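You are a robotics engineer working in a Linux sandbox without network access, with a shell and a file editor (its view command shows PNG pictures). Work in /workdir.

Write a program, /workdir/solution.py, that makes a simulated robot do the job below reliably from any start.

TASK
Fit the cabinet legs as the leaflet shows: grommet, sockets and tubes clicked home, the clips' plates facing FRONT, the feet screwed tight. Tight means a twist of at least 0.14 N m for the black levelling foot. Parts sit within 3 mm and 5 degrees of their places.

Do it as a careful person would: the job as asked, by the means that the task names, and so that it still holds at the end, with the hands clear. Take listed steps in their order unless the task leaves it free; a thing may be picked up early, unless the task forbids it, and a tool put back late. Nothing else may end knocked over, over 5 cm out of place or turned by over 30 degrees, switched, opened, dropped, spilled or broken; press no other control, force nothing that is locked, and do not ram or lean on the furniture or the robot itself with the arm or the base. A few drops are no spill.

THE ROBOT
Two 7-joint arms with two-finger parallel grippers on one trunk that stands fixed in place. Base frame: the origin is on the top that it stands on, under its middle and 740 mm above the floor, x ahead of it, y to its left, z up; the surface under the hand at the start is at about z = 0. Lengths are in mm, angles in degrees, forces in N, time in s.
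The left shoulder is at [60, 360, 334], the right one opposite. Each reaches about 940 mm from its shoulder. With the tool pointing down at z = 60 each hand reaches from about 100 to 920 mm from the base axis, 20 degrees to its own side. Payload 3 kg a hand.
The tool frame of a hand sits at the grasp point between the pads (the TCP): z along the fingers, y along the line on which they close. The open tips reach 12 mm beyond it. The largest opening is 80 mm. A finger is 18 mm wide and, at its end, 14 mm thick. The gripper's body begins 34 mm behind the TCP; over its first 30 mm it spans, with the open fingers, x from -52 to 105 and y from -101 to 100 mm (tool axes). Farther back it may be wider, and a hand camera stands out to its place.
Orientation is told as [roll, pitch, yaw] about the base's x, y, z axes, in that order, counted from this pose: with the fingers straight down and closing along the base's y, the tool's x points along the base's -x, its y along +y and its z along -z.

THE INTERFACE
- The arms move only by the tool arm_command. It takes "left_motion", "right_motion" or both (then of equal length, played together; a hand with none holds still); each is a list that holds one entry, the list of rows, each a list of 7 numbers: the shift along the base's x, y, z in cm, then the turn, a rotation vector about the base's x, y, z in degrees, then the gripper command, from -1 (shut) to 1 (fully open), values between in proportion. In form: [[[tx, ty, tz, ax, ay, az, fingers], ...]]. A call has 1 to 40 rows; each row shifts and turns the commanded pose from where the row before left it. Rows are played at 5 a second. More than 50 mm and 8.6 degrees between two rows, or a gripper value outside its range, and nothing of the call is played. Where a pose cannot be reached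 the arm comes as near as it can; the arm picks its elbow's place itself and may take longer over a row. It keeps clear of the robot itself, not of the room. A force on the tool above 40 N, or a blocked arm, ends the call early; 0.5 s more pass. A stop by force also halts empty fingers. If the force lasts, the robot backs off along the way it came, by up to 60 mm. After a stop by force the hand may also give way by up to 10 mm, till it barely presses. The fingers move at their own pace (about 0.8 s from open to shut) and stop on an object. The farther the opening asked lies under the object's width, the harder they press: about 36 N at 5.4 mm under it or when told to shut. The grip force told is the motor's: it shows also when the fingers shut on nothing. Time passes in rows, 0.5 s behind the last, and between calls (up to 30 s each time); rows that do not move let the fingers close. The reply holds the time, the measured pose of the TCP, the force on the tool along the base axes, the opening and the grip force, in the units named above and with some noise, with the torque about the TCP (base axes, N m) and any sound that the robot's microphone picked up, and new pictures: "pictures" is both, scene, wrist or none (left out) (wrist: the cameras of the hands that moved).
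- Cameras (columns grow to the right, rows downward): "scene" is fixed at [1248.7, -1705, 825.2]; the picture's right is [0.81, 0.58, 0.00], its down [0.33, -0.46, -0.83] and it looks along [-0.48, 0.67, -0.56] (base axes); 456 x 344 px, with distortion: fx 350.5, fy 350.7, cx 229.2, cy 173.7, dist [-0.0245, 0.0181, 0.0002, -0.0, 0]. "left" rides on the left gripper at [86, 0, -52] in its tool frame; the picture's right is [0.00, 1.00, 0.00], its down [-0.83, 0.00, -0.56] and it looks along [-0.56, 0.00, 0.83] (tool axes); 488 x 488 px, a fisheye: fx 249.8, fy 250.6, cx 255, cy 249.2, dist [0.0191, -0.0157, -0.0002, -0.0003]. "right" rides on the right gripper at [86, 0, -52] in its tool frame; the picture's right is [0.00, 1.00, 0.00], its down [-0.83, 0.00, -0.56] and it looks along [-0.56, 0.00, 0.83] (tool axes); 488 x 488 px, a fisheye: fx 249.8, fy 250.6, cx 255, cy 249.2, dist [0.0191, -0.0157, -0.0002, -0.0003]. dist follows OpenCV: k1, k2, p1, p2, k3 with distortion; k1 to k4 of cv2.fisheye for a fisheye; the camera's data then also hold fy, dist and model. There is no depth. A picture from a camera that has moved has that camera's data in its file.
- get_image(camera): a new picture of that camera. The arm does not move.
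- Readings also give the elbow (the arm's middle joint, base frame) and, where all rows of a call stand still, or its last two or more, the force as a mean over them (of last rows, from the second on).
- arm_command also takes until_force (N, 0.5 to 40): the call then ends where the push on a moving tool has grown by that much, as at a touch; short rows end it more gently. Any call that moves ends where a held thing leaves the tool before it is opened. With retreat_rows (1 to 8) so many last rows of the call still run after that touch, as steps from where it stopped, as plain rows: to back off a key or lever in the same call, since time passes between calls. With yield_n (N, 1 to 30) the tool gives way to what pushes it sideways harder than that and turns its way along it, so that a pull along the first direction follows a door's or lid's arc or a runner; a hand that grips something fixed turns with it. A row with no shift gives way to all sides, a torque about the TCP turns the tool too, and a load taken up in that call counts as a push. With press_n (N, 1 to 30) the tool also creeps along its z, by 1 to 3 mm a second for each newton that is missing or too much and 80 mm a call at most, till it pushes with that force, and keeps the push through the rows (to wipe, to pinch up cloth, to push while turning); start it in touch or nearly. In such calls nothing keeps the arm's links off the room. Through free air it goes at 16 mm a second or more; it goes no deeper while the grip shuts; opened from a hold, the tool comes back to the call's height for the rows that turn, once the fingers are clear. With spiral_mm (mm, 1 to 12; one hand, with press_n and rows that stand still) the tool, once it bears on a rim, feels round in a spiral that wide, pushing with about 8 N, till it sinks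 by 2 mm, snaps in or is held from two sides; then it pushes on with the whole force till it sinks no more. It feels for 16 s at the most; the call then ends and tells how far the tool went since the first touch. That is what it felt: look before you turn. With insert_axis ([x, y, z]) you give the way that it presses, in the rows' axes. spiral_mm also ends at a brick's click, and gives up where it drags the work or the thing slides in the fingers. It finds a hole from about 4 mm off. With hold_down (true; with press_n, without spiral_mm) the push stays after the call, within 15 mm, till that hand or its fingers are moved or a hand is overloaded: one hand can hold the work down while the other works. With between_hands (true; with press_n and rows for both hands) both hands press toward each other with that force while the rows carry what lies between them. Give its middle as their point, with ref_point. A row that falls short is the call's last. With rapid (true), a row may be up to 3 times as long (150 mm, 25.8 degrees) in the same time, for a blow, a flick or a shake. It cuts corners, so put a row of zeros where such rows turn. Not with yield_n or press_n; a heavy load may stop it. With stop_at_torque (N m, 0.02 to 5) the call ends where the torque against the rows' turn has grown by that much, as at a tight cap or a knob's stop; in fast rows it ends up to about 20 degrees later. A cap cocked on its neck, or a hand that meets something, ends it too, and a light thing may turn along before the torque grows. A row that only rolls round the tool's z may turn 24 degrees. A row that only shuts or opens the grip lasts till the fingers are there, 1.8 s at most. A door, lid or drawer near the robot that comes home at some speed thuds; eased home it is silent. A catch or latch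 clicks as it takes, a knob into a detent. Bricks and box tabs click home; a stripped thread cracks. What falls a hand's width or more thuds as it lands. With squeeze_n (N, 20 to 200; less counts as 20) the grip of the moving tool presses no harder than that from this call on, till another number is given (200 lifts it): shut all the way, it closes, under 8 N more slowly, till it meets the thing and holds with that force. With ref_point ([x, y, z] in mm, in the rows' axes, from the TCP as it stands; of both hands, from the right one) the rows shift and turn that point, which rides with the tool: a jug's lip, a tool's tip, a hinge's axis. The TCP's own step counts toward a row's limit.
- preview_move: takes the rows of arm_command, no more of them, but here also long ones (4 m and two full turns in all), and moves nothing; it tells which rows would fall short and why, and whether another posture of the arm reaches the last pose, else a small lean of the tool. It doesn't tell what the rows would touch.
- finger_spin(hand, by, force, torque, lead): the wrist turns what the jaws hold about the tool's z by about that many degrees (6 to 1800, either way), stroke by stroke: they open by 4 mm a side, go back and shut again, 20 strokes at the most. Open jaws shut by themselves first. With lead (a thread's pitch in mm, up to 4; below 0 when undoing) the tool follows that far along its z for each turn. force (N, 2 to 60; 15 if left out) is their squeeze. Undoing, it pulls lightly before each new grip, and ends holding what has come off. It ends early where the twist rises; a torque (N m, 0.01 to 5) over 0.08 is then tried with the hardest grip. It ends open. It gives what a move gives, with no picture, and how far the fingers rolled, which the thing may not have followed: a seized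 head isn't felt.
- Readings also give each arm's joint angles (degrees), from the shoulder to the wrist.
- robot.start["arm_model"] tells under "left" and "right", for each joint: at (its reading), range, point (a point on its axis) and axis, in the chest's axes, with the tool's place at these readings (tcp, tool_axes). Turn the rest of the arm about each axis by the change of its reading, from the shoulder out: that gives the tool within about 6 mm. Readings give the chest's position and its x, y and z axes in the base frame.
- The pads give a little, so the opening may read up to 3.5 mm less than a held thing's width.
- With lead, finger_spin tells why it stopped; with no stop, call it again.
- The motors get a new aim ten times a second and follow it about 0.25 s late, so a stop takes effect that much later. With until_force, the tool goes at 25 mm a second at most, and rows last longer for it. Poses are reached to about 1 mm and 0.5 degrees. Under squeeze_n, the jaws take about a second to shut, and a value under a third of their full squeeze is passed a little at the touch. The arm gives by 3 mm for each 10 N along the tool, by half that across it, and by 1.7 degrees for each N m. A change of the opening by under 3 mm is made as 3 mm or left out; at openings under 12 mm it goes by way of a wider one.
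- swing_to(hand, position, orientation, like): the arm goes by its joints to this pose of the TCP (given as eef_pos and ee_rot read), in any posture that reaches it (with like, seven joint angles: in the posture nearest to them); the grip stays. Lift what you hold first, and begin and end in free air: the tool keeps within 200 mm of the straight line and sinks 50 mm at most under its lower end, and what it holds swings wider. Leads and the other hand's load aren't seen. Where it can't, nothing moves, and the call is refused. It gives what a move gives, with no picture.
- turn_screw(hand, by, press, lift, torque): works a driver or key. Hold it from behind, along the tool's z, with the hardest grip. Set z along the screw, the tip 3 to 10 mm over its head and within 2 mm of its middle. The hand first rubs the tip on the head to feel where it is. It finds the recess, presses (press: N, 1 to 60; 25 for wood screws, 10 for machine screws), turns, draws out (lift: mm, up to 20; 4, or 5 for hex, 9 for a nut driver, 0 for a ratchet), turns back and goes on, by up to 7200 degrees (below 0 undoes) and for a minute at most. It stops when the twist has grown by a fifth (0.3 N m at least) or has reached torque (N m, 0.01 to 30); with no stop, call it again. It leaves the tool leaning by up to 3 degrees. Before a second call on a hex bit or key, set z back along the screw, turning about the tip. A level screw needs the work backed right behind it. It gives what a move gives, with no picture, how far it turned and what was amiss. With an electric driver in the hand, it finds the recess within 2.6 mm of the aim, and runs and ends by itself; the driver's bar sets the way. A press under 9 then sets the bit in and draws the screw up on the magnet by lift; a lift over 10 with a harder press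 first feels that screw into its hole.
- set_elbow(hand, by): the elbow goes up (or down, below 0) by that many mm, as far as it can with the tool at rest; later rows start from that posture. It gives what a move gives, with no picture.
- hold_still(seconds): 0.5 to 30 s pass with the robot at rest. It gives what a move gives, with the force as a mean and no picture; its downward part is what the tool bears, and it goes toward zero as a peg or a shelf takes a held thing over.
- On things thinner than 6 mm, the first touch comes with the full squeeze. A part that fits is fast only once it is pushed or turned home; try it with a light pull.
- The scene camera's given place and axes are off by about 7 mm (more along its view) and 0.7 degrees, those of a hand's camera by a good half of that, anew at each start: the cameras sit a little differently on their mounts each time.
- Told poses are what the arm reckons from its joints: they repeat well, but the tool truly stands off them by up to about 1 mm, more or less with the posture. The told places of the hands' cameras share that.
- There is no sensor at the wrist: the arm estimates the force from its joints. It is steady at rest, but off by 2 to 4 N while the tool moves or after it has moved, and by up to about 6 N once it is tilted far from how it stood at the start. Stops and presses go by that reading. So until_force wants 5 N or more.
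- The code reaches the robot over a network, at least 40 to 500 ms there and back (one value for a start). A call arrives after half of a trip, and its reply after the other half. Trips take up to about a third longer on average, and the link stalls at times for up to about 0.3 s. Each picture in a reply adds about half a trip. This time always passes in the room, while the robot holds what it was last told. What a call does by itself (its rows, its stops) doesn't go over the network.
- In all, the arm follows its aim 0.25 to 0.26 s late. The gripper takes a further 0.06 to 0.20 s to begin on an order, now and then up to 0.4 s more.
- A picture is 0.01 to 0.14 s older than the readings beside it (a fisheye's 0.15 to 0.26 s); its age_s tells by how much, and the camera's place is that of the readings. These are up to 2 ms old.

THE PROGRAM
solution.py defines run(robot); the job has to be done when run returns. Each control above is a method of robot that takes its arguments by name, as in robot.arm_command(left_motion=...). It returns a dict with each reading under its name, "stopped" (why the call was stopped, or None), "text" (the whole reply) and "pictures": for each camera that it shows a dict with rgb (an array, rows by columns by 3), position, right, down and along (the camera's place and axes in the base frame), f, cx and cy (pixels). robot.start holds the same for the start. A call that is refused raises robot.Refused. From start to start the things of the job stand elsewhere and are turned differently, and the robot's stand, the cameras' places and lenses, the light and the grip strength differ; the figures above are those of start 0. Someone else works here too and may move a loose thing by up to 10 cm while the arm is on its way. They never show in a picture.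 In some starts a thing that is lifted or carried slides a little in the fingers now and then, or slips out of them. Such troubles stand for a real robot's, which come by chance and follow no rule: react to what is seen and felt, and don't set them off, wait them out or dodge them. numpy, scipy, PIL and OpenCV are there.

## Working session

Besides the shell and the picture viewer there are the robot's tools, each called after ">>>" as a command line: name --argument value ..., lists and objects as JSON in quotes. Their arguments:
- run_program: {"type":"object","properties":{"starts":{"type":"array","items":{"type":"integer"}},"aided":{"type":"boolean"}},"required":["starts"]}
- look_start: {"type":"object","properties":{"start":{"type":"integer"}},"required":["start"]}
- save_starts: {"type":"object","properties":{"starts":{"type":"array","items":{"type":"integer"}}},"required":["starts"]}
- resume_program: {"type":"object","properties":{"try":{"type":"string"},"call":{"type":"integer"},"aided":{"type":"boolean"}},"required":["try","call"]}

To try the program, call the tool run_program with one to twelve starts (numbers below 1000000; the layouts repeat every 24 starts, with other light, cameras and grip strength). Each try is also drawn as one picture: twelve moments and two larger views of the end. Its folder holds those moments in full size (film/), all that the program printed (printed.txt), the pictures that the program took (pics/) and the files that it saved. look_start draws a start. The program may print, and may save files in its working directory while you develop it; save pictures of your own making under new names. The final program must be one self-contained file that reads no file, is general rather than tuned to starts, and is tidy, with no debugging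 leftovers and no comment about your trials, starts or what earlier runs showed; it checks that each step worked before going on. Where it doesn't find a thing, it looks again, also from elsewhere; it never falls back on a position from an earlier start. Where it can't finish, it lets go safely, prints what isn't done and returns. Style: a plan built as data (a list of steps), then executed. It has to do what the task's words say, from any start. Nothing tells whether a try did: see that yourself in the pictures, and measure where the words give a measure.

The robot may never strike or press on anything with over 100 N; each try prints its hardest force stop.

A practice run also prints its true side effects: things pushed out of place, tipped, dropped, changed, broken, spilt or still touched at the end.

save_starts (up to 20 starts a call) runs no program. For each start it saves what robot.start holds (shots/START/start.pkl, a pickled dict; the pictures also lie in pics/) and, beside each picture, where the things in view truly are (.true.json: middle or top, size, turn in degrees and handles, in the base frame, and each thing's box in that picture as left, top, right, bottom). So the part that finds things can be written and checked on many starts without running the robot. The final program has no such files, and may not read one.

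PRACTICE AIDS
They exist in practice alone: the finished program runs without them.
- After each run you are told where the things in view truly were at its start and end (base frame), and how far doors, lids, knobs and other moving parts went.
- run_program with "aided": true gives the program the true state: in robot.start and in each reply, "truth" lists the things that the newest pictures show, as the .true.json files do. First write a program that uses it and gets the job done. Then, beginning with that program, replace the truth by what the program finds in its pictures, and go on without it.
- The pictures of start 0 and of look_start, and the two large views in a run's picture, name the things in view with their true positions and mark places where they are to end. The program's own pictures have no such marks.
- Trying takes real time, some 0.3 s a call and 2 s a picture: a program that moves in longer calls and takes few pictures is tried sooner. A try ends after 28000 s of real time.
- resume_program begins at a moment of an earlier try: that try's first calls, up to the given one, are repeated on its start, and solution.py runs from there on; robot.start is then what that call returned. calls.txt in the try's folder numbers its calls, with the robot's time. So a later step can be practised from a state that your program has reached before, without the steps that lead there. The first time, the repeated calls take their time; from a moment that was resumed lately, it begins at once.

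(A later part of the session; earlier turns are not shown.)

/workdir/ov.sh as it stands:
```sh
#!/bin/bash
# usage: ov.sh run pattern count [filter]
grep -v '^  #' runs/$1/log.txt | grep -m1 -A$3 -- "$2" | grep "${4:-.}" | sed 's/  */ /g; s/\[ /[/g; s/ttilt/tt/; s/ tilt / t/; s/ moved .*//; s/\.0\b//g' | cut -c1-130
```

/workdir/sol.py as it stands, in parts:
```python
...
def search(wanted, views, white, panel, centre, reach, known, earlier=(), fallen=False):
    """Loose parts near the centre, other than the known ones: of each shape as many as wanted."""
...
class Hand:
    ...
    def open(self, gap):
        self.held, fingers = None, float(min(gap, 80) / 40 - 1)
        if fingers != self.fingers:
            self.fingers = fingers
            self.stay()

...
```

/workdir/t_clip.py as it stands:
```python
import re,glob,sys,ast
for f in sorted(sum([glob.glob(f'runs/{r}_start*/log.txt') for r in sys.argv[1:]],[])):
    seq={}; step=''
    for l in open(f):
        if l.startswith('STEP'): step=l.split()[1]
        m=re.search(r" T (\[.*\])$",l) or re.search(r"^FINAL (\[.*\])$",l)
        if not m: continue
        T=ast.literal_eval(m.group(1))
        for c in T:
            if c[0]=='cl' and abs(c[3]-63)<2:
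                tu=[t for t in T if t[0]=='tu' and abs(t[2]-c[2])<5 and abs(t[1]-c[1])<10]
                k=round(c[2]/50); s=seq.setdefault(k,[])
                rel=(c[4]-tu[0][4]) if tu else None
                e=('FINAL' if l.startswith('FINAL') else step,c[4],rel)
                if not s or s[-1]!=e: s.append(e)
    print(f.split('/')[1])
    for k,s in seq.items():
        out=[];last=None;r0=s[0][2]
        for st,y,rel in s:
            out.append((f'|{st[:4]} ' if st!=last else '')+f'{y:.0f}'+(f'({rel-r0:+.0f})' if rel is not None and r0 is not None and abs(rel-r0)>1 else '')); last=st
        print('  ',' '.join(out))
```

```bash
cd /workdir; cat > t_tight.py <<'E'
import re,glob,sys,ast
for f in sorted(sum([glob.glob(f'runs/{r}_start*/log.txt') for r in sys.argv[1:]],[])):
    step=None; out={}
    for l in open(f):
        if l.startswith('STEP'): w=l.split(); step=' '.join(w[3:5]) if w[1]=='tighten' else None
        m=re.search(r" T (\[.*\])$",l)
        if not m or not step: continue
        T={t[0]:t for t in ast.literal_eval(m.group(1))}
        if 'tu' in T and 'fo' in T: out.setdefault(step,[]).append((T['tu'][4],T['fo'][4],T['fo'][3],'press' in l))
    s=f.split('/')[1]
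    for k,v in out.items():
        w=lambda a:(a+180)%360-180
        tu=sum(w(b[0]-a[0]) for a,b in zip(v,v[1:])); fo=sum(w(b[1]-a[1]) for a,b in zip(v,v[1:]))
        s+=f' | {k}: tube {tu:.0f} rel {fo-tu:.0f} z {v[-1][2]:.0f}'
    print(s)
E
python3 t_tight.py 019; python3 t_clip.py 019 | grep -v '|slip [-0-9]*$'
```

```text
019_start12 | right rear: tube -55 rel -71 z 120 | left rear: tube -55 rel -71 z 120 | right front: tube -3 rel -71 z 120 | left front: tube -4 rel -71 z 120
019_start14 | right rear: tube -55 rel -70 z 120 | left rear: tube -56 rel -70 z 120 | right front: tube -3 rel -70 z 120 | left front: tube -4 rel -70 z 120
019_start15 | right rear: tube -55 rel -71 z 120 | left rear: tube -54 rel -72 z 120 | right front: tube -2 rel -71 z 120 | left front: tube -4 rel -70 z 120
019_start16 | right rear: tube -55 rel -70 z 120 | left rear: tube -55 rel -71 z 121 | right front: tube -5 rel -87 z 120 | left front: tube -3 rel -70 z 120
019_start17 | right rear: tube -54 rel -72 z 120 | left rear: tube -56 rel -70 z 120 | right front: tube -3 rel -72 z 120 | left front: tube -2 rel -70 z 120
019_start19 | right rear: tube -55 rel -71 z 120 | left rear: tube -40 rel -86 z 120 | right front: tube -5 rel -71 z 120 | left front: tube -5 rel -71 z 121
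019_start21 | right rear: tube -54 rel -71 z 120 | left rear: tube -54 rel -71 z 120 | right front: tube -4 rel -71 z 121 | left front: tube -4 rel -71 z 120
019_start8 | right rear: tube -54 rel -71 z 121 | left rear: tube -54 rel -71 z 121 | right front: tube -4 rel -71 z 120 | left front: tube -3 rel -72 z 120
019_start12
   |slip 90 |face 90 93 |star 93 |run_ 93 93 92 |tigh 92 92 91 89 89 |face 89 |FINA 89
   |slip 92 |face 92 |star 92 |run_ 92 92 91 91 |tigh 91 90 88 |face 88 |FINA 88
019_start14
   |slip 93 |face 93 |star 93 93 |run_ 93 93 92 |tigh 92 91 89 89 |face 89 |FINA 89
   |slip 89 |face 89 93 |star 93 |run_ 93 92 92 |tigh 92 91 90 89 89 |face 89 |FINA 89
019_start15
   |slip 93 |face 93 |star 93 |run_ 93 92 92 92 92 |tigh 92 91 90 89 88 88 |face 88 |FINA 88
   |slip 93 |face 93 |star 93 |run_ 93 93 92 |tigh 92 90 |face 90 |FINA 90
019_start16
   |slip 93 |face 93 |star 93 |run_ 93 92 |tigh 92 92 91 90 |face 90 |FINA 90
   |slip 92 |face 92 |star 92 |run_ 92 92 91 |tigh 91 91 90 89 87 87 86 |face 86 90 |FINA 90
019_start17
   |slip 93 |face 93 |star 93 |run_ 93 91 |tigh 91 89 |face 89 |FINA 89
   |slip 96 |face 96 93 93 |star 93 |run_ 93 92 92 |tigh 92 91 90 89 |face 89 |FINA 89
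019_start19
   |slip 93 |face 93 |star 93 |run_ 93 92 92 |tigh 92 91 90 88 87 |face 87 89 90 |FINA 90
   |slip 93 |face 93 |star 93 |run_ 93 92 92 |tigh 92 91 89 87 |face 87 89 |FINA 89
019_start21
   |slip 93 |face 93 |star 87(-6) |run_ 87(-6) 87(-5) |tigh 87(-5) 86(-6) 85(-6) 83(-5) 82(-6) |face 82(-6) 90(-6) |FINA 90(-6)
   |slip 92 |face 92 |star 94(+2) |run_ 94(+2) 93 93(+2) 93 93(+2) |tigh 93(+2) 92 92(+2) 90(+2) 89 89(+2) |face 89(+2) |FINA 89(+2)
019_start8
   |slip 92 |face 92 93 |star 93 |run_ 93 92 |tigh 92 91 89 |face 89 |FINA 89
   |slip 92 |face 92 92 93 |star 93 |run_ 93 92 92 |tigh 92 91 90 88 87 |face 87 89 90 |FINA 90
```

```bash
cd /workdir; ./ov.sh 019_start8 'STEP click_in tube' 150 'STEP\|GRASP\|SETBACK\|INSPECT\|found' | head -36; grep -B5 -m1 'SETBACK' runs/019_start8/log.txt | sed 's/ tilt / t/; s/ttilt/tt/; s/  */ /g; s/\[ /[/g; s/ F \[[^]]*\] Mz [^ ]* gap [^ ]*//; s/ T \[.*//' | cut -c1-260;  ./ov.sh 019_start15 'STEP click_in tube left rear' 150 'STEP\|GRASP\|SETBACK\|INSPECT\|found' | head -50
```

```text
STEP click_in tube right rear at call 166
GRASP left [449.9 450.2 87. -47. 0. 0. ] open 58 release None grip 78 merit 7.5
STEP click_in tube right front at call 186
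GRASP left [375. 449.8 87. -44.1 0. 0. ] open 58 release None grip 78 merit 7.4
STEP click_in tube left front at call 204
GRASP left [374.3 396.9 27.8 -119.8 -15. 0. ] open 58 release 0 grip 64 merit -27.8
INSPECT tube [360.8 379.8 26.8] t90 sup 0.53 ERR [-1.2 -0.2 -0.2] tt 90 heading 60
GRASP left [370.8 397.1 27.8 -119.9 -15. 0. ] open 58 release 0 grip 64 merit -28.3
SETBACK the left hand does not get to where it should
STEP click_in tube left front at call 238
GRASP left [574.4 58.8 45.8 -1.9 40. 0. ] open 58 release 0 grip 78 merit -11.6
INSPECT tube [540.4 58.4 44.8] t90 sup 1.00 ERR [0.4 0.4 -0.2] tt 90 heading -1
GRASP left [568.4 58. 45.8 -0.9 40. 0. ] open 58 release 0 grip 72 merit -11.5
GRASP left [540.5 100.7 105. -133.4 0. 0. ] open 58 release None grip 78 merit 15.3
STEP click_in tube left rear at call 285
GRASP left [489.8 361.7 27.8 -39.5 20. -0. ] open 58 release 0 grip 78 merit -36.4
INSPECT tube [461.7 381.3 26.8] t90 sup 0.48 ERR [-0.3 1.3 -0.2] tt 90 heading 139
GRASP left [481.5 364.4 27.8 -40.5 15. -0. ] open 58 release 90 grip 18 merit -49.5
GRASP left [574.3 59. 45.8 -2.1 40. -0. ] open 58 release 0 grip 78 merit -11.6
INSPECT tube [539.9 59.4 44.8] t90 sup 1.00 ERR [-0.1 0.4 -0.2] tt 90 heading -1
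GRASP left [573.9 58.5 45.8 -1.5 40. -0. ] open 58 release 0 grip 78 merit -11.5
SETBACK a tube slipped out of the fingers
 found tube [540.2 59.9 44.8] t90 sup 0.65 ERR [2.2 -0.1 -0.2] tt 90
STEP click_in tube left rear at call 341
GRASP left [574.2 58.8 45.8 -1.8 40. 0. ] open 58 release 0 grip 78 merit -11.5
INSPECT tube [538.6 60.1 44.8] t90 sup 0.65 ERR [0.6 0.1 -0.2] tt 90 heading -2
GRASP left [572.6 59.1 45.8 -1.7 40. -0. ] open 58 release 0 grip 78 merit -11.5
GRASP left [540.7 60.6 105. -136.9 0. 0. ] open 58 release None grip 78 merit 16
STEP slip_on clip left front at call 384
GRASP right [573.6 -323.2 29. 66.4 0. 0. ] open 67 release None grip 20 merit 0.2
STEP face_front clip left front at call 401
STEP slip_on clip right front at call 413
GRASP right [558.8 -238. 29. 94.4 0. 0. ] open 79.7 release None grip 20 merit 10
STEP face_front clip right front at call 430
STEP start_thread foot right rear at call 442
GRASP left [645.1 363. 43.9 -104.7 0. 0. ] open 76 release None grip 35 merit 9
 #224 t482/882 l 22 [500.6 21.3 119.8] [-0.2 0.1 22. ] q [27, 21, 10, 126, -6, 34, 64]
 #225 t486/889 l 14 [500.9 21. 120.7] [1.2 75.2 23.6] q [3, 56, 24, 83, 30, 101, 40]
 #226 t487/893 l 5 [500.9 21. 120.7] [1.2 75.1 23.6] q [3, 56, 24, 83, 30, 101, 40]
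 #227 t489/896 l 5 [501.4 21.7 120.4] [-1.4 75.4 21. ] q [3, 56, 24, 83, 30, 101, 39]
 #228 t492/902 l 14 [500.1 21.2 119.1] [-0.2 0.3 22.2] q [28, 21, 10, 126, -6, 33, 63]
SETBACK the left hand does not get to where it should
STEP click_in tube left rear at call 211
GRASP left [360.6 341. 27.8 -20.2 10. -0. ] open 58 release 90 grip 72 merit -48.5
INSPECT tube [387.7 334.6 26.8] t90 sup 0.64 ERR [0.7 -1.4 -0.2] tt 90 heading -20
GRASP left [419.7 323.1 27.8 -19.8 25. 0. ] open 58 release 0 grip 78 merit -31.2
SETBACK a tube slipped out of the fingers
 found foot [511.6 476.4 20.9] t0 sup 0.85 ERR [-0.4 -0.6 -0.1] tt 0
 found foot [655.5 448.5 29.9] t0 sup 0.77 ERR [-0.5 -0.5 -0.1] tt 0
 found foot [569.4 286.7 29.8] t0 sup 0.74 ERR [-0.6 -0.3 -0.2] tt 0
 found foot [697.5 331.8 29.9] t0 sup 0.66 ERR [-0.5 -0.2 -0.1] tt 0
 found tube [394.3 336.7 26.8] t90 sup 0.55 ERR [1.3 0.7 -0.2] tt 90
STEP click_in tube left rear at call 250
GRASP left [368. 346.3 27.8 -20.1 10. 0. ] open 58 release 90 grip 72 merit -48.1
INSPECT tube [393.8 335.4 26.8] t90 sup 0.55 ERR [0.8 -0.6 -0.2] tt 90 heading -20
GRASP left [425.7 323.8 27.8 -20. 25. 0. ] open 58 release 0 grip 78 merit -31.4
GRASP left [579.9 89.6 105. -132.5 0. 0. ] open 58 release None grip 78 merit 14.7
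SETBACK a tube slipped out of the fingers
 found foot [569.4 286.7 29.8] t0 sup 0.74 ERR [-0.6 -0.3 -0.2] tt 0
 found foot [697.5 331.8 29.9] t0 sup 0.66 ERR [-0.5 -0.2 -0.1] tt 0
 found tube [564.8 100.5 71. ] t0 sup 0.76 ERR [-0.2 -0.5 0. ] tt 0
STEP click_in tube left rear at call 297
GRASP left [564.8 100.5 105. -132.2 0. 0. ] open 58 release None grip 78 merit 14.5
STEP slip_on clip left front at call 320
GRASP right [553.4 -303.2 29. 95.1 0. 0. ] open 79.7 release None grip 20 merit 6.8
STEP face_front clip left front at call 337
STEP slip_on clip right front at call 340
GRASP right [561.1 -390.7 29. -0. 0. 0. ] open 67 release None grip 20 merit 9.3
SETBACK a clip slipped out of the fingers
 found clip [561.8 -325.8 17. ] t0 sup 0.78 yaw 12 ERR [0.7 -0.6 0. ] tt 0 tyaw 12
STEP slip_on clip right front at call 361
GRASP right [561.8 -325.8 29. 12. 0. 0. ] open 67 release None grip 20 merit 10.4
STEP face_front clip right front at call 377
STEP start_thread foot right rear at call 380
GRASP left [569.4 286.7 43.8 -98.2 0. 0. ] open 76 release None grip 35 merit 9.4
STEP run_down foot right rear at call 395
STEP tighten foot right rear at call 423
STEP start_thread foot left rear at call 450
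GRASP left [697.5 331.8 43.9 -107.5 0. 0. ] open 76 release None grip 35 merit 10.6
STEP run_down foot left rear at call 465
STEP tighten foot left rear at call 493
STEP start_thread foot right front at call 520
GRASP left [655.5 448.5 43.9 -96.5 0. 0. ] open 76 release None grip 35 merit 8.7
SETBACK a foot slipped out of the fingers
 found foot [511.6 476.4 20.9] t0 sup 0.85 ERR [-0.4 -0.6 -0.1] tt 0
 found foot [657.3 447.7 29.9] t0 sup 0.80 ERR [-0.7 -0.3 -0.1] tt 0
STEP start_thread foot right front at call 540
GRASP left [657.3 447.7 43.9 -96.7 0. 0. ] open 76 release None grip 35 merit 8.7
STEP run_down foot right front at call 554
STEP tighten foot right front at call 582
STEP face_front clip right front at call 595
STEP start_thread foot left front at call 598
```

```bash
cd /workdir; show(){ grep -A$3 -- "$2" runs/$1/log.txt | grep -v pic | sed 's/ tilt / t/; s/ttilt/tt/; s/  */ /g; s/\[ /[/g; s/ q \[[^]]*\]//; s/\.0\([,)]\)/\1/g; s/STOP stopped.* T \[/STOP T [/; s/'"'"'//g; s/ t[0-9]*\/[0-9]* / /' | cut -c1-250; }; show 019_start21 'STEP start_thread foot left front' 30 | tail -18; echo; show 018_start17 'STEP start_thread foot right front' 48 | tail -10
```

```text
 #643 l 14 [562.3 239.5 202.3] [0. -0.2 -88.4] F [0.1 -1.3 -0.2] Mz 0.06 gap 53.8 T [(cl, 567, 239, 63, 87, 0), (so, 561, 239, 36, 93, 0), (fo, 562, 240, 189, -117, 0), (tu, 562, 239, 75, 50, 0)]
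HOLD foot [562.4 239.8 189.3] t0.4 sup 1.00 ERR [0.4 -0.2 0.3] tt 0 sup 0.67 shift [0.3 0.1 -0.5]
REFIND tube [561.7 239.1 75. ] t0.4 sup 0.77 ERR [-0.3 0.1 -0. ] tt 0 moved [-0.4 -1.3 -0. ]
 #645 l 7 [561.8 239.1 161.1] [-0.3 0.2 -88.4] F [0.2 -2.5 1.1] Mz -0.11 gap 53.8 T [(cl, 567, 239, 63, 87, 0), (so, 561, 239, 36, 93, 0), (fo, 562, 239, 148, -117, 0), (tu, 562, 239, 75, 50, 0)]
 #646 l 5 [562. 237.8 158.4] [0.1 0.5 -88.4] F [0.2 -2. 0.4] Mz 0.13 gap 53.8 T [(cl, 567, 239, 63, 87, 0), (so, 561, 239, 36, 93, 0), (fo, 562, 238, 145, -117, 0), (tu, 562, 239, 75, 50, 0)]
 #647 l 8{until_force: 6.0} [561.9 238. 143. ] [-0.3 0.2 -88.3] F [0. -1.6 2.2] Mz -0.13 gap 53.8 STOP T [(cl, 567, 239, 63, 87, 0), (so, 562, 239, 36, 93, 0), (fo, 562, 238, 129, -117, 0), (tu, 562, 238, 75, 50, 0)]
 #648 l 2 [561.9 238. 143. ] [-0.3 0.2 -88.3] F [-0.2 -2.2 2.1] Mz -0.11 gap 65.7 T [(cl, 567, 239, 63, 87, 0), (so, 562, 239, 36, 93, 0), (fo, 562, 238, 129, -117, 0), (tu, 562, 238, 75, 50, 0)]
STEP run_down foot left front at call 648
 #649 l 7 [561.8 238.5 142.9] [0.5 0. 44. ] F [1.3 -2.9 0.7] Mz -0.01 gap 65.7 T [(cl, 567, 239, 63, 87, 0), (so, 562, 239, 36, 93, 0), (fo, 562, 238, 129, -117, 0), (tu, 562, 238, 75, 50, 0)]
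 #650 l 5 [561.8 238.7 142. ] [0. 0. 43.6] F [0.7 -2.6 0.8] Mz -0.18 gap 65.7 T [(cl, 567, 239, 63, 87, 0), (so, 562, 239, 36, 93, 0), (fo, 562, 238, 129, -117, 0), (tu, 562, 238, 75, 50, 0)]
 #651 l 3 [561.8 238.8 142. ] [0. 0. 43.6] F [0.5 -2.6 0.9] Mz -0.18 gap 54.0 T [(cl, 567, 239, 63, 87, 0), (so, 562, 239, 36, 93, 0), (fo, 562, 239, 129, -117, 0), (tu, 562, 239, 75, 50, 0)]
 #652 l 11{press_n: 7} [561.4 238.5 140.1] [-0.1 -0.1 -161.4] F [-1.5 -1.7 6.6] Mz 0.0 gap 54.0 T [(cl, 567, 239, 63, 87, 0), (so, 562, 239, 36, 93, 0), (fo, 562, 239, 128, 38, 0), (tu, 562, 239, 75, 50, 0)]
 #653 l 2 [561.5 238.4 140.1] [-0.2 -0.1 -161.5] F [0.9 -2.8 1.6] Mz -0.04 gap 65.9 T [(cl, 567, 239, 63, 87, 0), (so, 562, 239, 36, 93, 0), (fo, 562, 239, 128, 38, 0), (tu, 562, 239, 75, 50, 0)]
 #654 l 11 [562. 238.7 138.6] [0.2 0.3 44.3] F [0.7 -3.2 1. ] Mz -0.09 gap 65.9 T [(cl, 567, 239, 63, 87, 0), (so, 562, 239, 36, 93, 0), (fo, 562, 239, 128, 38, 0), (tu, 562, 239, 75, 50, 0)]
 #655 l 5 [562.7 237.8 140. ] [0.2 -0.2 43.8] F [1. -2.6 0. ] Mz -0.16 gap 65.9 T [(cl, 567, 239, 63, 87, 0), (so, 562, 239, 36, 93, 0), (fo, 562, 239, 128, 38, 0), (tu, 562, 239, 75, 50, 0)]
 #656 l 3 [562.4 238.1 139.9] [0.1 -0.2 43.8] F [0.8 -2.4 0. ] Mz -0.22 gap 53.8 T [(cl, 567, 238, 63, 87, 0), (so, 562, 239, 36, 93, 0), (fo, 562, 238, 128, 38, 0), (tu, 562, 238, 75, 50, 0)]
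 #657 l 11{press_n: 7} [561.8 238.2 138.2] [-0.6 0. -161.6] F [-4.3 -0.8 6.7] Mz -0.02 gap 53.8 T [(cl, 567, 238, 63, 87, 0), (so, 562, 239, 36, 93, 0), (fo, 562, 238, 126, -167, 0), (tu, 562, 238, 75, 50, 0)]
 #658 l 2 [561.8 238.2 138.2] [-0.6 0. -161.7] F [-0.3 -2.9 1.3] Mz -0.04 gap 65.7 T [(cl, 567, 238, 63, 87, 0), (so, 562, 239, 36, 93, 0), (fo, 562, 238, 126, -167, 0), (tu, 562, 238, 75, 50, 0)]

 #554 r 5 [498.8 -132.2 86.8] [-0.1 0.1 117.6] F [0.1 1.7 -0.6] Mz 0.03 gap 53.7 T [(fo, 498, -131, 73, -57, 0)]
 #555 r 11 [560.9 -271.7 203.2] [-0.1 0.1 115.4] F [-0.2 2.3 1.5] Mz 0.1 gap 53.7 T [(cl, 567, -271, 63, 99, 0), (so, 562, -271, 36, 124, 0), (tu, 562, -271, 75, 96, 0), (fo, 561, -270, 189, -59, 0)]
HOLD foot [560. -272. 190.2] t0.0 sup 1.00 ERR [-1. -2. 1.2] tt 0 sup 0.64 shift [0.2 1. -0.5]
REFIND tube [560.6 -272.7 75. ] t0.3 sup 0.79 ERR [-1.4 -1.7 -0. ] tt 0 moved [-0.3 -1.3 -0. ]
 #557 r 7 [561.9 -271.8 161.4] [-0.1 0.1 114.9] F [-0.8 0.2 1.7] Mz 0.12 gap 53.7 T [(cl, 567, -271, 63, 99, 0), (so, 562, -271, 36, 124, 0), (tu, 562, -271, 75, 96, 0), (fo, 562, -270, 147, -60, 0)]
 #558 r 5 [561.5 -272.5 158. ] [-0.1 0.1 114.9] F [0.2 2. 2.7] Mz 0.19 gap 53.7 T [(cl, 567, -271, 63, 99, 0), (so, 562, -271, 36, 124, 0), (tu, 562, -271, 75, 96, 0), (fo, 561, -271, 144, -60, 0)]
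 #559 r 8{until_force: 6.0} [561.9 -272.3 143.2] [-0.1 0.1 114.9] F [1.5 -1.3 4.6] Mz 0.19 gap 53.7 STOP T [(cl, 567, -271, 63, 99, 0), (so, 561, -271, 36, 124, 0), (tu, 561, -271, 75, 96, 0), (fo, 561, -271, 129, -60, 0)]
 #560 r 2 [561.9 -272.3 143.1] [-0.1 0.1 114.9] F [1.5 -1. 3.7] Mz 0.21 gap 65.7 T [(cl, 567, -271, 63, 99, 0), (so, 561, -271, 36, 124, 0), (tu, 561, -271, 75, 96, 0), (fo, 561, -271, 129, -60, 0)]
STEP run_down foot right front at call 560
 #561 r 3 [561.8 -272.4 143. ] [0. 0.2 157.8] F [0.3 0. 0.6] Mz 0.03 gap 65.7 T [(cl, 567, -271, 63, 99, 0), (so, 561, -271, 36, 124, 0), (tu, 561, -271, 75, 96, 0), (fo, 561, -271, 129, -60, 0)]
```

```bash
cd /workdir; cat > t_clip2.py <<'E'
import pickle,glob,sys,re
for run in sys.argv[1:]:
    step={}; cur=''
    for l in open(f'runs/{run}/log.txt'):
        if l.startswith('STEP'): cur=' '.join(l.split()[1:5])
        m=re.match(r'  #(\d+) pic (\d+)',l)
        if m: step[int(m.group(2))]=(int(m.group(1)),cur)
    last=None; print(run)
    for n in sorted(step):
        T=pickle.load(open(f'runs/{run}/p{n:02d}.pkl','rb'))['truth'] or []
        c=sorted((round(t['centre'][1]),t['yaw']) for t in T if t['name'].endswith('clip') and t['centre'][2]>55)
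        p=[(t['centre'],t['yaw']) for t in T if 'panel' in t['name']]
        if c and c!=last: print(' ',n,step[n],c,p); last=c
E
python3 t_clip2.py 019_start21 018_start17 | cut -c1-150
```

```text
019_start21
  70 (376, 'slip_on clip left front') [(55, 11.0)] []
  72 (393, 'slip_on clip left front') [(240, 93.0)] [([479.0, 59.0, 18.0], 90.0)]
  76 (418, 'slip_on clip right front') [(-119, 92.0), (240, 93.0)] []
  77 (424, 'slip_on clip right front') [(-121, 92.0), (240, 93.0)] []
  81 (471, 'run_down foot right rear') [(-121, 92.0), (239, 88.0)] []
  85 (545, 'run_down foot left rear') [(-121, 94.0), (239, 88.0)] [([479.0, 59.0, 18.0], 90.0)]
  88 (583, 'start_thread foot right front') [(-121, 94.0), (239, 89.0)] []
  89 (615, 'run_down foot right front') [(-121, 93.0), (239, 89.0)] []
  90 (622, 'tighten foot right front') [(-122, 92.0), (239, 89.0)] []
  92 (626, 'tighten foot right front') [(-122, 90.0), (239, 87.0)] []
  93 (630, 'tighten foot right front') [(-122, 89.0), (239, 87.0)] []
  98 (683, 'tighten foot left front') [(-122, 89.0), (238, 86.0)] []
  99 (685, 'tighten foot left front') [(-122, 89.0), (238, 85.0)] []
  100 (687, 'tighten foot left front') [(-122, 89.0), (238, 83.0)] []
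  101 (691, 'tighten foot left front') [(-122, 89.0), (238, 82.0)] [([480.0, 59.0, 18.0], 90.0)]
  104 (702, 'face_front clip left front') [(-122, 89.0), (239, 90.0)] []
018_start17
  58 (318, 'slip_on clip left front') [(91, 93.0)] [([479.0, -91.0, 18.0], 90.0)]
  59 (324, 'slip_on clip left front') [(90, 93.0)] [([479.0, -91.0, 18.0], 90.0)]
  62 (342, 'slip_on clip right front') [(-270, 93.0), (90, 93.0)] []
  63 (348, 'slip_on clip right front') [(-271, 93.0), (90, 93.0)] []
  73 (441, 'tighten foot right rear') [(-271, 93.0), (89, 91.0)] [([480.0, -91.0, 18.0], 90.0)]
  77 (521, 'tighten foot left rear') [(-271, 99.0), (89, 91.0)] []
  82 (587, 'run_down foot right front') [(-271, 98.0), (89, 91.0)] []
  84 (596, 'tighten foot right front') [(-271, 97.0), (89, 91.0)] []
  85 (598, 'tighten foot right front') [(-271, 95.0), (89, 91.0)] []
  87 (605, 'tighten foot right front') [(-271, 94.0), (89, 91.0)] []
  88 (607, 'tighten foot right front') [(-272, 91.0), (89, 91.0)] []
  89 (609, 'tighten foot right front') [(-272, 88.0), (89, 91.0)] []
  90 (611, 'tighten foot right front') [(-272, 90.0), (89, 91.0)] []
  91 (614, 'tighten foot right front') [(-271, 84.0), (89, 91.0)] []
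  100 (689, 'run_down foot left front') [(-271, 84.0), (89, 94.0)] [([480.0, -91.0, 18.0], 90.0)]
  101 (696, 'tighten foot left front') [(-271, 84.0), (89, 93.0)] []
  102 (698, 'tighten foot left front') [(-271, 84.0), (88, 92.0)] []
  103 (700, 'tighten foot left front') [(-271, 84.0), (88, 90.0)] []
```

```bash
cd /workdir; cat src/a_head.py; sed -n 1,58p src/b_shapes.py; cat src/c_view.py src/d_bench.py
```

```text
"""Fits the cabinet legs as the leaflet shows: grommet, sockets, tubes, clips, feet.

Lengths are in mm, angles in degrees. A pose is a 4 x 4 matrix in the base frame. A part's own
frame has its origin in the middle of its lower end and z up its axis, as it stands when fitted.
"""
import contextlib
import itertools
from dataclasses import dataclass

import cv2
import numpy as np
from scipy.optimize import least_squares
from scipy.spatial.transform import Rotation


# ---------------------------------------------------------------------------- poses

UP = np.array([0.0, 0.0, 1.0])
FINGERS_DOWN = np.diag([-1.0, 1.0, -1.0])


def pose(position=(0, 0, 0), rotation=np.eye(3)):
    matrix = np.eye(4)
    matrix[:3, :3], matrix[:3, 3] = rotation, position
    return matrix


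def turn(yaw=0.0, pitch=0.0, roll=0.0):
    return Rotation.from_euler("xyz", [roll, pitch, yaw], degrees=True).as_matrix()


def apply(frame, points):
    return np.asarray(points, float) @ frame[:3, :3].T + frame[:3, 3]


def inverse(frame):
    return pose(-frame[:3, :3].T @ frame[:3, 3], frame[:3, :3].T)


def shifted(frame, offset):
    return pose(frame[:3, 3] + offset, frame[:3, :3])


def unit(vectors):
    return vectors / (np.linalg.norm(vectors, axis=-1, keepdims=True) + 1e-12)


def wrap(angle):
    return (angle + 180) % 360 - 180


def bearing(vector):
    return np.degrees(np.arctan2(vector[1], vector[0]))


def tilt_of(frame):
    return np.degrees(np.arccos(np.clip(frame[2, 2], -1, 1)))


def apart(a, b):
    """The level distance between two points."""
    return np.hypot(a[0] - b[0], a[1] - b[1])


def square_grid(reach, step):
    ticks = np.arange(-(reach // step), reach // step + 1) * step
    return np.array([(x, y, 0.0) for x in ticks for y in ticks])


def box_depth(points, low, high):
    """How deep the points lie in a box; below zero, how far outside it."""
    x, y, z = (np.minimum(points[..., k] - low[k], high[k] - points[..., k]) for k in range(3))

# ---------------------------------------------------------------------------- pictures

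def finger_boxes(gap):
    """The fingers, as boxes in the tool's frame: the tips, and the wider links behind them."""
    boxes = []
    for half_width, near, far, back, front in ((9, 0, 14, -10, 12), (11, 2, 28, -34, -8)):
        near, far = gap / 2 + near, gap / 2 + far
        boxes += [((-half_width, near, back), (half_width, far, front)),
                  ((-half_width, -far, back), (half_width, -near, front))]
    return boxes


class View:
    """A picture from a hand's fisheye camera, with where the camera and the tool were."""

    def __init__(self, picture, tool, gap, mount=np.eye(4)):
        self.tool, self.rgb = tool, picture["rgb"].astype(np.float32)
        axes = np.stack([picture[key] for key in ("right", "down", "along")], 1)
        self.told = pose(picture["position"], Rotation.from_matrix(axes).as_matrix())
        self.centre = np.array([picture["cx"], picture["cy"]])
        self.focal = np.array([picture["f"], picture["fy"]])
        self.bend = np.concatenate([[1.0], picture["dist"]])
        self.correct(mount)
        self.clear = self._clear_of_hand(gap)
        self.tone = cv2.GaussianBlur(np.log(self.rgb + 30), (0, 0), 0.7)
        across, down = (cv2.Sobel(self.tone, -1, *d, scale=1 / 8) for d in ((1, 0), (0, 1)))
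        tensor = np.stack([(a * b).mean(2) for a, b in
                           ((across, across), (across, down), (down, down))], 2)
        self.grain = max(0.006, 1.5 * np.sqrt(np.median((tensor[..., 0] + tensor[..., 2])[self.clear])))
        tensor /= (tensor[..., 0] + tensor[..., 2] + (2 * self.grain) ** 2)[..., None]
        self.grain_field = cv2.GaussianBlur(
            np.dstack([tensor[..., 0] - tensor[..., 2], 2 * tensor[..., 1]]), (0, 0), 1.0)

    def correct(self, mount):
        """Takes the camera to sit off its told place by this much."""
        self.camera = self.told @ mount
        self.eye, self.into_camera = self.camera[:3, 3], inverse(self.camera)

    def project(self, points):
        local = apply(self.into_camera, points)
        aside = np.hypot(local[..., 0], local[..., 1]) + 1e-9
        angle = np.arctan2(aside, local[..., 2])
        bent = angle * np.polyval(self.bend[::-1], np.minimum(angle, 1.3) ** 2)
        return self.centre + self.focal * local[..., :2] * (bent / aside)[..., None]

    def _clear_of_hand(self, gap):
        clear = np.zeros(self.rgb.shape[:2], np.uint8)
        cv2.circle(clear, tuple(int(c) for c in self.centre), int(self.focal[0]), 1, -1)
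        for low, high in finger_boxes(gap):
            corners = self.project(apply(self.tool, box_edges(low, high, 2.0)[0]))
            cv2.fillConvexPoly(clear, cv2.convexHull(corners.astype(np.int32)), 0)
        brow = self.project(apply(self.tool, [(0, y, -33) for y in range(-120, 121, 10)]))
        below = [brow[-1] + (0, 500), brow[0] + (0, 500)]
        cv2.fillPoly(clear, [np.vstack([brow, below]).astype(np.int32)], 0)
        clear = cv2.erode(clear, np.ones((7, 7), np.uint8), borderType=cv2.BORDER_CONSTANT, borderValue=0)
        return clear.astype(bool)

    @staticmethod
    def at(image, pixels):
        """The nearest pixels of an image."""
        return image[np.clip(pixels[..., 1] + 0.5, 0, image.shape[0] - 1).astype(int),
                     np.clip(pixels[..., 0] + 0.5, 0, image.shape[1] - 1).astype(int)]

    def edges(self, thing, others=()):
        """The edges of a thing that should show: points, their normals in the picture, signs."""
        points, directions, signs = thing.shape.edges(apply(inverse(thing.pose), self.eye))
        points, directions = apply(thing.pose, points), directions @ thing.pose[:3, :3].T
        pixels = self.project(points)
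        along = self.project(points + directions) - pixels
        normals = unit(along[:, ::-1] * (1, -1))
        outward = self.project(points + np.cross(directions, thing.pose[:3, 2])) - pixels
        signs = signs * np.sign((outward * normals).sum(1))
        shown = self.at(self.clear, pixels)
        for other in others:
            if other is not thing and shown.any():
                shown[shown] = ~other.hides(points[shown], self.eye)
        return points[shown], normals[shown], signs[shown]

    def agreement(self, points, normals, offsets):
        """For each offset of an outline, the sum of how well the picture's edges follow it."""
        pixels = self.project(points + offsets[:, None])
        doubled = np.stack([normals[:, 0] ** 2 - normals[:, 1] ** 2, 2 * normals.prod(1)], 1)
        seen = self.at(self.clear, pixels)
        return ((self.at(self.grain_field, pixels) * doubled).sum(2) * seen).sum(1), seen.sum(1)

    def find_edges(self, points, normals, signs, window):
        """The nearest edge along each normal: its pixel, and how sure it is (0 to 1)."""
        pixels = self.project(points)
        steps = np.arange(-window - 1, window + 1.01, 0.5)
        lines = pixels[:, None] + normals[:, None] * steps[:, None]
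        aside = normals[:, None, ::-1] * (1, -1)
        tones = sum(cv2.remap(self.tone, (lines + k * aside).astype(np.float32), None, cv2.INTER_LINEAR)
                    for k in (-1.5, 0, 1.5)) / 3
        slopes = tones[:, 2:] - tones[:, :-2]
        strength = np.sqrt((slopes ** 2).mean(2)) * (slopes.sum(2) * signs[:, None] >= 0)
        before, here, after = strength[:, :-2], strength[:, 1:-1], strength[:, 2:]
        sure = here ** 2 / (here ** 2 + (1.5 * self.grain) ** 2) * ((here >= before) & (here > after))
        merit = sure * np.sqrt(here) * np.exp(-0.5 * (steps[2:-2] / (0.6 * window)) ** 2)
        best = np.arange(len(points)), merit.argmax(1)
        between = 0.25 * (before - after)[best] / np.minimum((before - 2 * here + after)[best], -1e-9)
        distance = steps[2:-2][best[1]] + np.clip(between, -0.25, 0.25)
        return pixels + normals * distance[:, None], sure[best]


def refine(thing, views, freedom, others=(), axes=np.eye(3), windows=(4, 3, 2, 2, 1.5, 1.5)):
    """Moves a thing's model onto the edges in the views, and says how much of it they support.

    The freedom is how far it may be off: three shifts and three turns about the given axes.
    """
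    freedom = np.asarray(freedom, float) * np.repeat([1, np.pi / 180], 3)
    current, moved = Thing(thing.shape, thing.pose), np.zeros(6)
    others = [other for other in others if other is not thing]
    for window in windows:
        normal_matrix, pull, agreed, total = np.eye(6), -moved, np.zeros((2, 2)), 2 * np.eye(2)
        for view in views:
            points, normals, signs = view.edges(current, others)
            if len(points) == 0:
                continue
            found, sure = view.find_edges(points, normals, signs, window)
            pixels = view.project(points)
            misses = ((found - pixels) * normals).sum(1)
            slopes = np.stack([((view.project(points + 0.1 * axis) - pixels) * normals).sum(1) * 10
                               for axis in np.eye(3)], 1)
            jacobian = np.hstack([slopes @ axes, np.cross(points - current.middle, slopes) @ axes]) * freedom
            weights = sure / (1 + (misses / (0.4 * window)) ** 2)
            normal_matrix += jacobian.T @ (jacobian * weights[:, None])
            pull = pull + jacobian.T @ (weights * misses)
            facing = unit(slopes)[:, :2]
            agreed += facing.T @ (facing * (sure * np.exp(-0.5 * (misses / 0.9) ** 2))[:, None])
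            total += facing.T @ facing
        weakest, strongest = np.sort(np.linalg.eigvals(np.linalg.solve(total, agreed)).real)
        step = np.linalg.solve(normal_matrix, pull)
        moved, step, support = moved + step, step * freedom, 0.75 * weakest + 0.25 * strongest
        rotation = Rotation.from_rotvec(axes @ step[3:]).as_matrix() @ current.pose[:3, :3]
        origin = current.middle + axes @ step[:3] - rotation @ thing.shape.middle
        current = Thing(thing.shape, pose(origin, rotation), support)
    return current


def best_offset(thing, views, offsets, others=()):
    """The thing, shifted by that one of the offsets at which the edges follow it best."""
    sums = [view.agreement(*view.edges(thing, others)[:2], offsets) for view in views]
    scores = sum(agreed for agreed, _ in sums) / (sum(count for _, count in sums) + 10)
    return Thing(thing.shape, shifted(thing.pose, offsets[scores.argmax()]), scores.max())


# ---------------------------------------------------------------------------- the bench

PANEL_TOP, BOARD_TOP = 27.0, 9.0
SEEN = 0.36
BENCH_FRONT = 234.0
PANEL_HALF = np.array([135.0, 232.0])
BOARD_LOW, BOARD_HIGH = np.array([-155.0, -450.0]), np.array([225.0, 450.0])
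HOLES = {"middle": (-60, 0), "right rear": (-82, -180), "right front": (82, -180),
         "left front": (82, 180), "left rear": (-82, 180)}


def hole_at(panel, place):
    return Thing(WASTE_HOLE if place == "middle" else PEG_HOLE, panel @ pose((*HOLES[place], 0)))


def seated(panel, shape, place):
    """A part as it is when it is home."""
    return Thing(shape, hole_at(panel, place).pose @ pose(FITS[shape].seat * UP))


def ground(panel, points):
    """The height of the panel, the job board or the bench under each point."""
    local = apply(inverse(panel), points)[..., :2]
    on_board = ((local > BOARD_LOW) & (local < BOARD_HIGH)).all(-1)
    return np.where((np.abs(local) < PANEL_HALF).all(-1), PANEL_TOP, on_board * BOARD_TOP)


def find_panel(view):
    """The panel's pose (x to its front) by its pattern of holes, or None."""
    cell, ticks = 2.0, np.arange(-600, 600, 2.0)
    origin = np.array([view.eye[0], view.eye[1], PANEL_TOP])
    pixels = view.project(origin + np.stack(np.meshgrid(ticks, ticks, [0.0], indexing="ij"), -1)[:, :, 0])
    light = view.at(view.tone.mean(2), pixels) * view.at(view.clear, pixels)

    def dark_spots(shape):
        inner = shape.profile[0, 0] / cell
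        ring = np.zeros((2 * int(inner + 9) + 1,) * 2, np.uint8)
        cv2.circle(ring, (len(ring) // 2,) * 2, int(inner + 7), 1, 2)
        spots = np.clip(cv2.erode(light, ring) - cv2.GaussianBlur(light, (0, 0), inner / 2), 0, 0.4)
        return cv2.GaussianBlur(cv2.dilate(spots, np.ones((5, 5))), (0, 0), 1.5) / 0.4

    small, large = dark_spots(PEG_HOLE), dark_spots(WASTE_HOLE)
    cells = np.argwhere(large > 0.5)
    best_score, best = 0.7, None
    for yaw in np.arange(-180, 180, 1.0) if len(cells) else ():
        spans = [turn(yaw)[:2, :2] @ np.subtract(spot, HOLES["middle"]) / cell
                 for place, spot in HOLES.items() if place != "middle"]
        scores = (large[tuple(cells.T)] + sum(View.at(small, (cells + s)[:, ::-1]) for s in spans)) / 5
        if scores.max() > best_score:
            waste = pose(origin + (*ticks[cells[scores.argmax()]], 0), turn(yaw))
            best_score, best = scores.max(), waste @ inverse(pose((*HOLES["middle"], 0)))
    return best


def calibrate(views, panel):
    """How the camera sits off its told place, and the panel's pose, from views of the holes.

    Also gives the root mean square of what stays unexplained, in pixels.
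    """
    def unpack(values):
        mount = pose(values[:3], Rotation.from_rotvec(values[3:6], degrees=True).as_matrix())
        return mount, panel @ pose((*values[6:8], 0), turn(values[8]))

    def misses(values):
        mount, placed = unpack(values)
        for view in views:
            view.correct(mount)
        return np.concatenate([view.project(hole_at(placed, place).pose[:3, 3]) - pixel
                               for view, place, pixel in sightings] + [values * prior])

    values, prior = np.zeros(9), np.repeat([0.3 / 4, 0.3 / 0.5, 0.01], 3)
    for reach in (14, 4):
        mount, placed = unpack(values)
        sightings = []
        for view, place in itertools.product(views, HOLES):
            view.correct(mount)
            hole = hole_at(placed, place)
            outline = view.project(hole.skin)
            if view.at(view.clear, outline).all() and unit(view.eye - hole.middle)[2] > 0.55:
                hole = refine(best_offset(hole, [view], square_grid(reach, 1.0)), [view], (3, 3, 0, 0, 0, 0))
                if hole.support > 0.3:
                    sightings.append((view, place, view.project(hole.pose[:3, 3])))
        if len(sightings) < 8:
            return np.eye(4), panel, np.inf
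        values = least_squares(misses, values, loss="soft_l1", f_scale=0.4).x
    return *unpack(values), np.sqrt(np.mean(misses(values)[:-9] ** 2))


def panel_colour(view, panel):
    return np.median(view.at(view.rgb, view.project(apply(panel, square_grid(40, 4)))), 0)


def likeness(view, white, pale):
    """For each pixel, how much its colour is that of a white part, or of a dark one (0 to 1)."""
    red, green, blue = np.moveaxis(cv2.GaussianBlur(view.rgb, (0, 0), 1.3) / white, 2, 0)
    light = (red + green + blue) / 3
    greenness = (green - (red + blue) / 2) / (light + 0.05)
    warmth = (red - blue) / (2 * light + 0.1)
    mat = view.clear & (greenness > 0.07) & (warmth < -0.04)
    light = light / (np.median(light[mat]) if mat.sum() > 2000 else 0.6)
    grey = np.clip((0.075 - greenness) / 0.04, 0, 1) * np.clip((0.11 - warmth) / 0.05, 0, 1)
    return grey * np.clip((light - 0.7) / 0.3 if pale else (1.5 - light) / 0.3, 0, 1)


def rested(thing, panel):
    """The thing, set exactly level and on the ground if it nearly is."""
    tilt = tilt_of(thing.pose)
    level = 90 * round(tilt / 90)
    if abs(tilt - level) > 9 or level not in thing.shape.usual_tilts + thing.shape.fallen_tilts:
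        return thing
    heading = thing.pose[:3, 2] if level == 90 else thing.pose[:3, 0] * np.sign(thing.pose[2, 2])
    rotation = turn(bearing(heading), level)
    levelled = Thing(thing.shape, pose(thing.middle - rotation @ thing.shape.middle, rotation), thing.support)
    drops = levelled.skin[:, 2].min() - np.array([0, BOARD_TOP, PANEL_TOP])
    drop = drops[np.abs(drops).argmin()]
    if abs(drop) < 4:
        levelled.pose = shifted(levelled.pose, -drop * UP)
    return levelled


def overlap(first, second):
    """Whether two things would have to lie in one another."""
    if np.linalg.norm(first.middle - second.middle) < 24:
        return True
    return any(np.mean(a.depth(b.skin) > 1.5) > 0.04 for a, b in ((first, second), (second, first)))


def candidates(shape, tilts, views, white, panel, centre, reach):
    """Rough poses of a shape, resting near the centre, that suit the colours and edges seen."""
    cell, border = 4.0, 14
    count = int(reach / cell) + border
    ticks = np.arange(-count, count + 1) * cell
    voxels = np.stack(np.meshgrid(ticks + centre[0], ticks + centre[1], np.arange(31) * cell, indexing="ij"), -1)
    alike, seen = 0.0, 0.0
    for view in views:
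        pixels = view.project(voxels)
        clear = view.at(view.clear, pixels)
        alike, seen = alike + view.at(likeness(view, white, shape.pale), pixels) * clear, seen + clear
    alike = alike / np.maximum(seen, min(2, len(views)))
    heights = ground(panel, voxels[:, :, 0])
    near = cv2.dilate(alike[:, :, 2:].max(2).astype(np.float32), np.ones((9, 9))) > 0.7
    near &= apply(inverse(panel), voxels[:, :, 0])[..., 0] < BENCH_FRONT
    spots = np.argwhere(near[border:-border, border:-border]) + border
    core = shape.middle + (shape.skin - shape.middle) * 0.87
    core = core[np.linspace(0, len(core) - 1, 29).astype(int)]
    found = []
    for tilt in tilts:
        for yaw in range(0, 360, 12) if tilt % 180 or shape.boxes else (0,):
            rotation = turn(yaw, tilt)
            skin, inner = ((points - shape.middle) @ rotation.T for points in (shape.skin, core))
            low = skin[np.argsort(skin[:, 2])[:60:2]]
            under = spots[:, None] + np.round(low[:, :2] / cell).astype(int)
            lift = (heights[under[..., 0], under[..., 1]] - low[:, 2]).max(1)
            index = np.round(np.column_stack([spots, lift / cell])[:, None] + inner / cell).astype(int)
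            filled = alike[index[..., 0], index[..., 1], np.clip(index[..., 2], 0, 30)].mean(1)
            keep = filled > (0.55 if shape.pale else 0.7)
            middles = voxels[spots[keep, 0], spots[keep, 1], 0] + lift[keep, None] * UP
            patches = np.floor(middles[:, :2] / 40)
            for patch in np.unique(patches, axis=0):
                within = middles[(patches == patch).all(1)]
                start = Thing(shape, pose(within.mean(0) - rotation @ shape.middle, rotation))
                found.append(best_offset(start, views, within - within.mean(0)))
    return sorted(found, key=lambda thing: -thing.support)


def open_end_evidence(tube, views, others):
    """Above zero if the views show the tube's bore at its model's open end, below if at the other."""
    angles = np.linspace(0, 2 * np.pi, 24, endpoint=False)
    circle = np.stack([np.cos(angles), np.sin(angles), 0 * angles], 1)
    evidence = 0.0
    for view, (height, sense) in itertools.product(views, ((TUBE.height, 1), (0, -1))):
        face = apply(tube.pose, np.vstack([7 * circle, 15.3 * circle]) + height * UP)
        facing = sense * unit(view.eye - face.mean(0)) @ tube.pose[:3, 2]
        shown = view.at(view.clear, view.project(face))
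        for other in others:
            if not overlap(other, tube):
                shown &= ~other.hides(face, view.eye)
        bore, wall = shown.reshape(2, -1)
        if facing > 0.35 and min(bore.mean(), wall.mean()) > 0.3:
            tones = view.at(view.tone, view.project(face)).mean(1).reshape(2, -1)
            darker = np.median(tones[1, wall]) - np.median(tones[0, bore])
            evidence += sense * facing * shown.mean() * np.clip(darker / 0.1 - 1, -1, 1)
    return evidence


def flipped(thing):
    """The thing, end over end about its middle."""
    return Thing(thing.shape, thing.pose @ pose(2 * thing.shape.middle, turn(roll=180)), thing.support)


def search(wanted, views, white, panel, centre, reach, known, earlier=(), fallen=False):
    """Loose parts near the centre, other than the known ones: of each shape as many as wanted."""
    fitted = [refine(best_offset(thing, views, square_grid(6, 1.5)), views, (4, 4, 3, 6, 6, 6)) for thing in earlier]
    for shape in (shape for shape, count in wanted.items() if count > 0):
        tried = []
        tilts = shape.usual_tilts + (shape.fallen_tilts if fallen else ())
        for rough in candidates(shape, tilts, views, white, panel, centre, reach):
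            if rough.support < 0.15 or len(tried) == 36:
                break
            if (sum(np.linalg.norm(rough.middle - other.middle) < 20 for other in tried) < 5
                    and not any(overlap(rough, thing) for thing in known)):
                tried.append(rough)
                fitted.append(refine(rough, views, (4, 4, 3, 6, 6, 6)))
    found = []
    while fitted:
        best = max(fitted, key=lambda thing: thing.support)
        fitted.remove(best)
        if best.support < 0.25:
            break
        best = rested(refine(best, views, (2, 2, 2, 3, 3, 3), known + found, windows=(2, 1.5)), panel)
        if (best.support > SEEN and not any(overlap(best, thing) for thing in known + found)
                and sum(thing.shape is best.shape for thing in found) < wanted[best.shape]):
            found.append(best)
    return [flipped(thing) if thing.shape is TUBE and open_end_evidence(thing, views, known + found) < 0
            else thing for thing in found]
```

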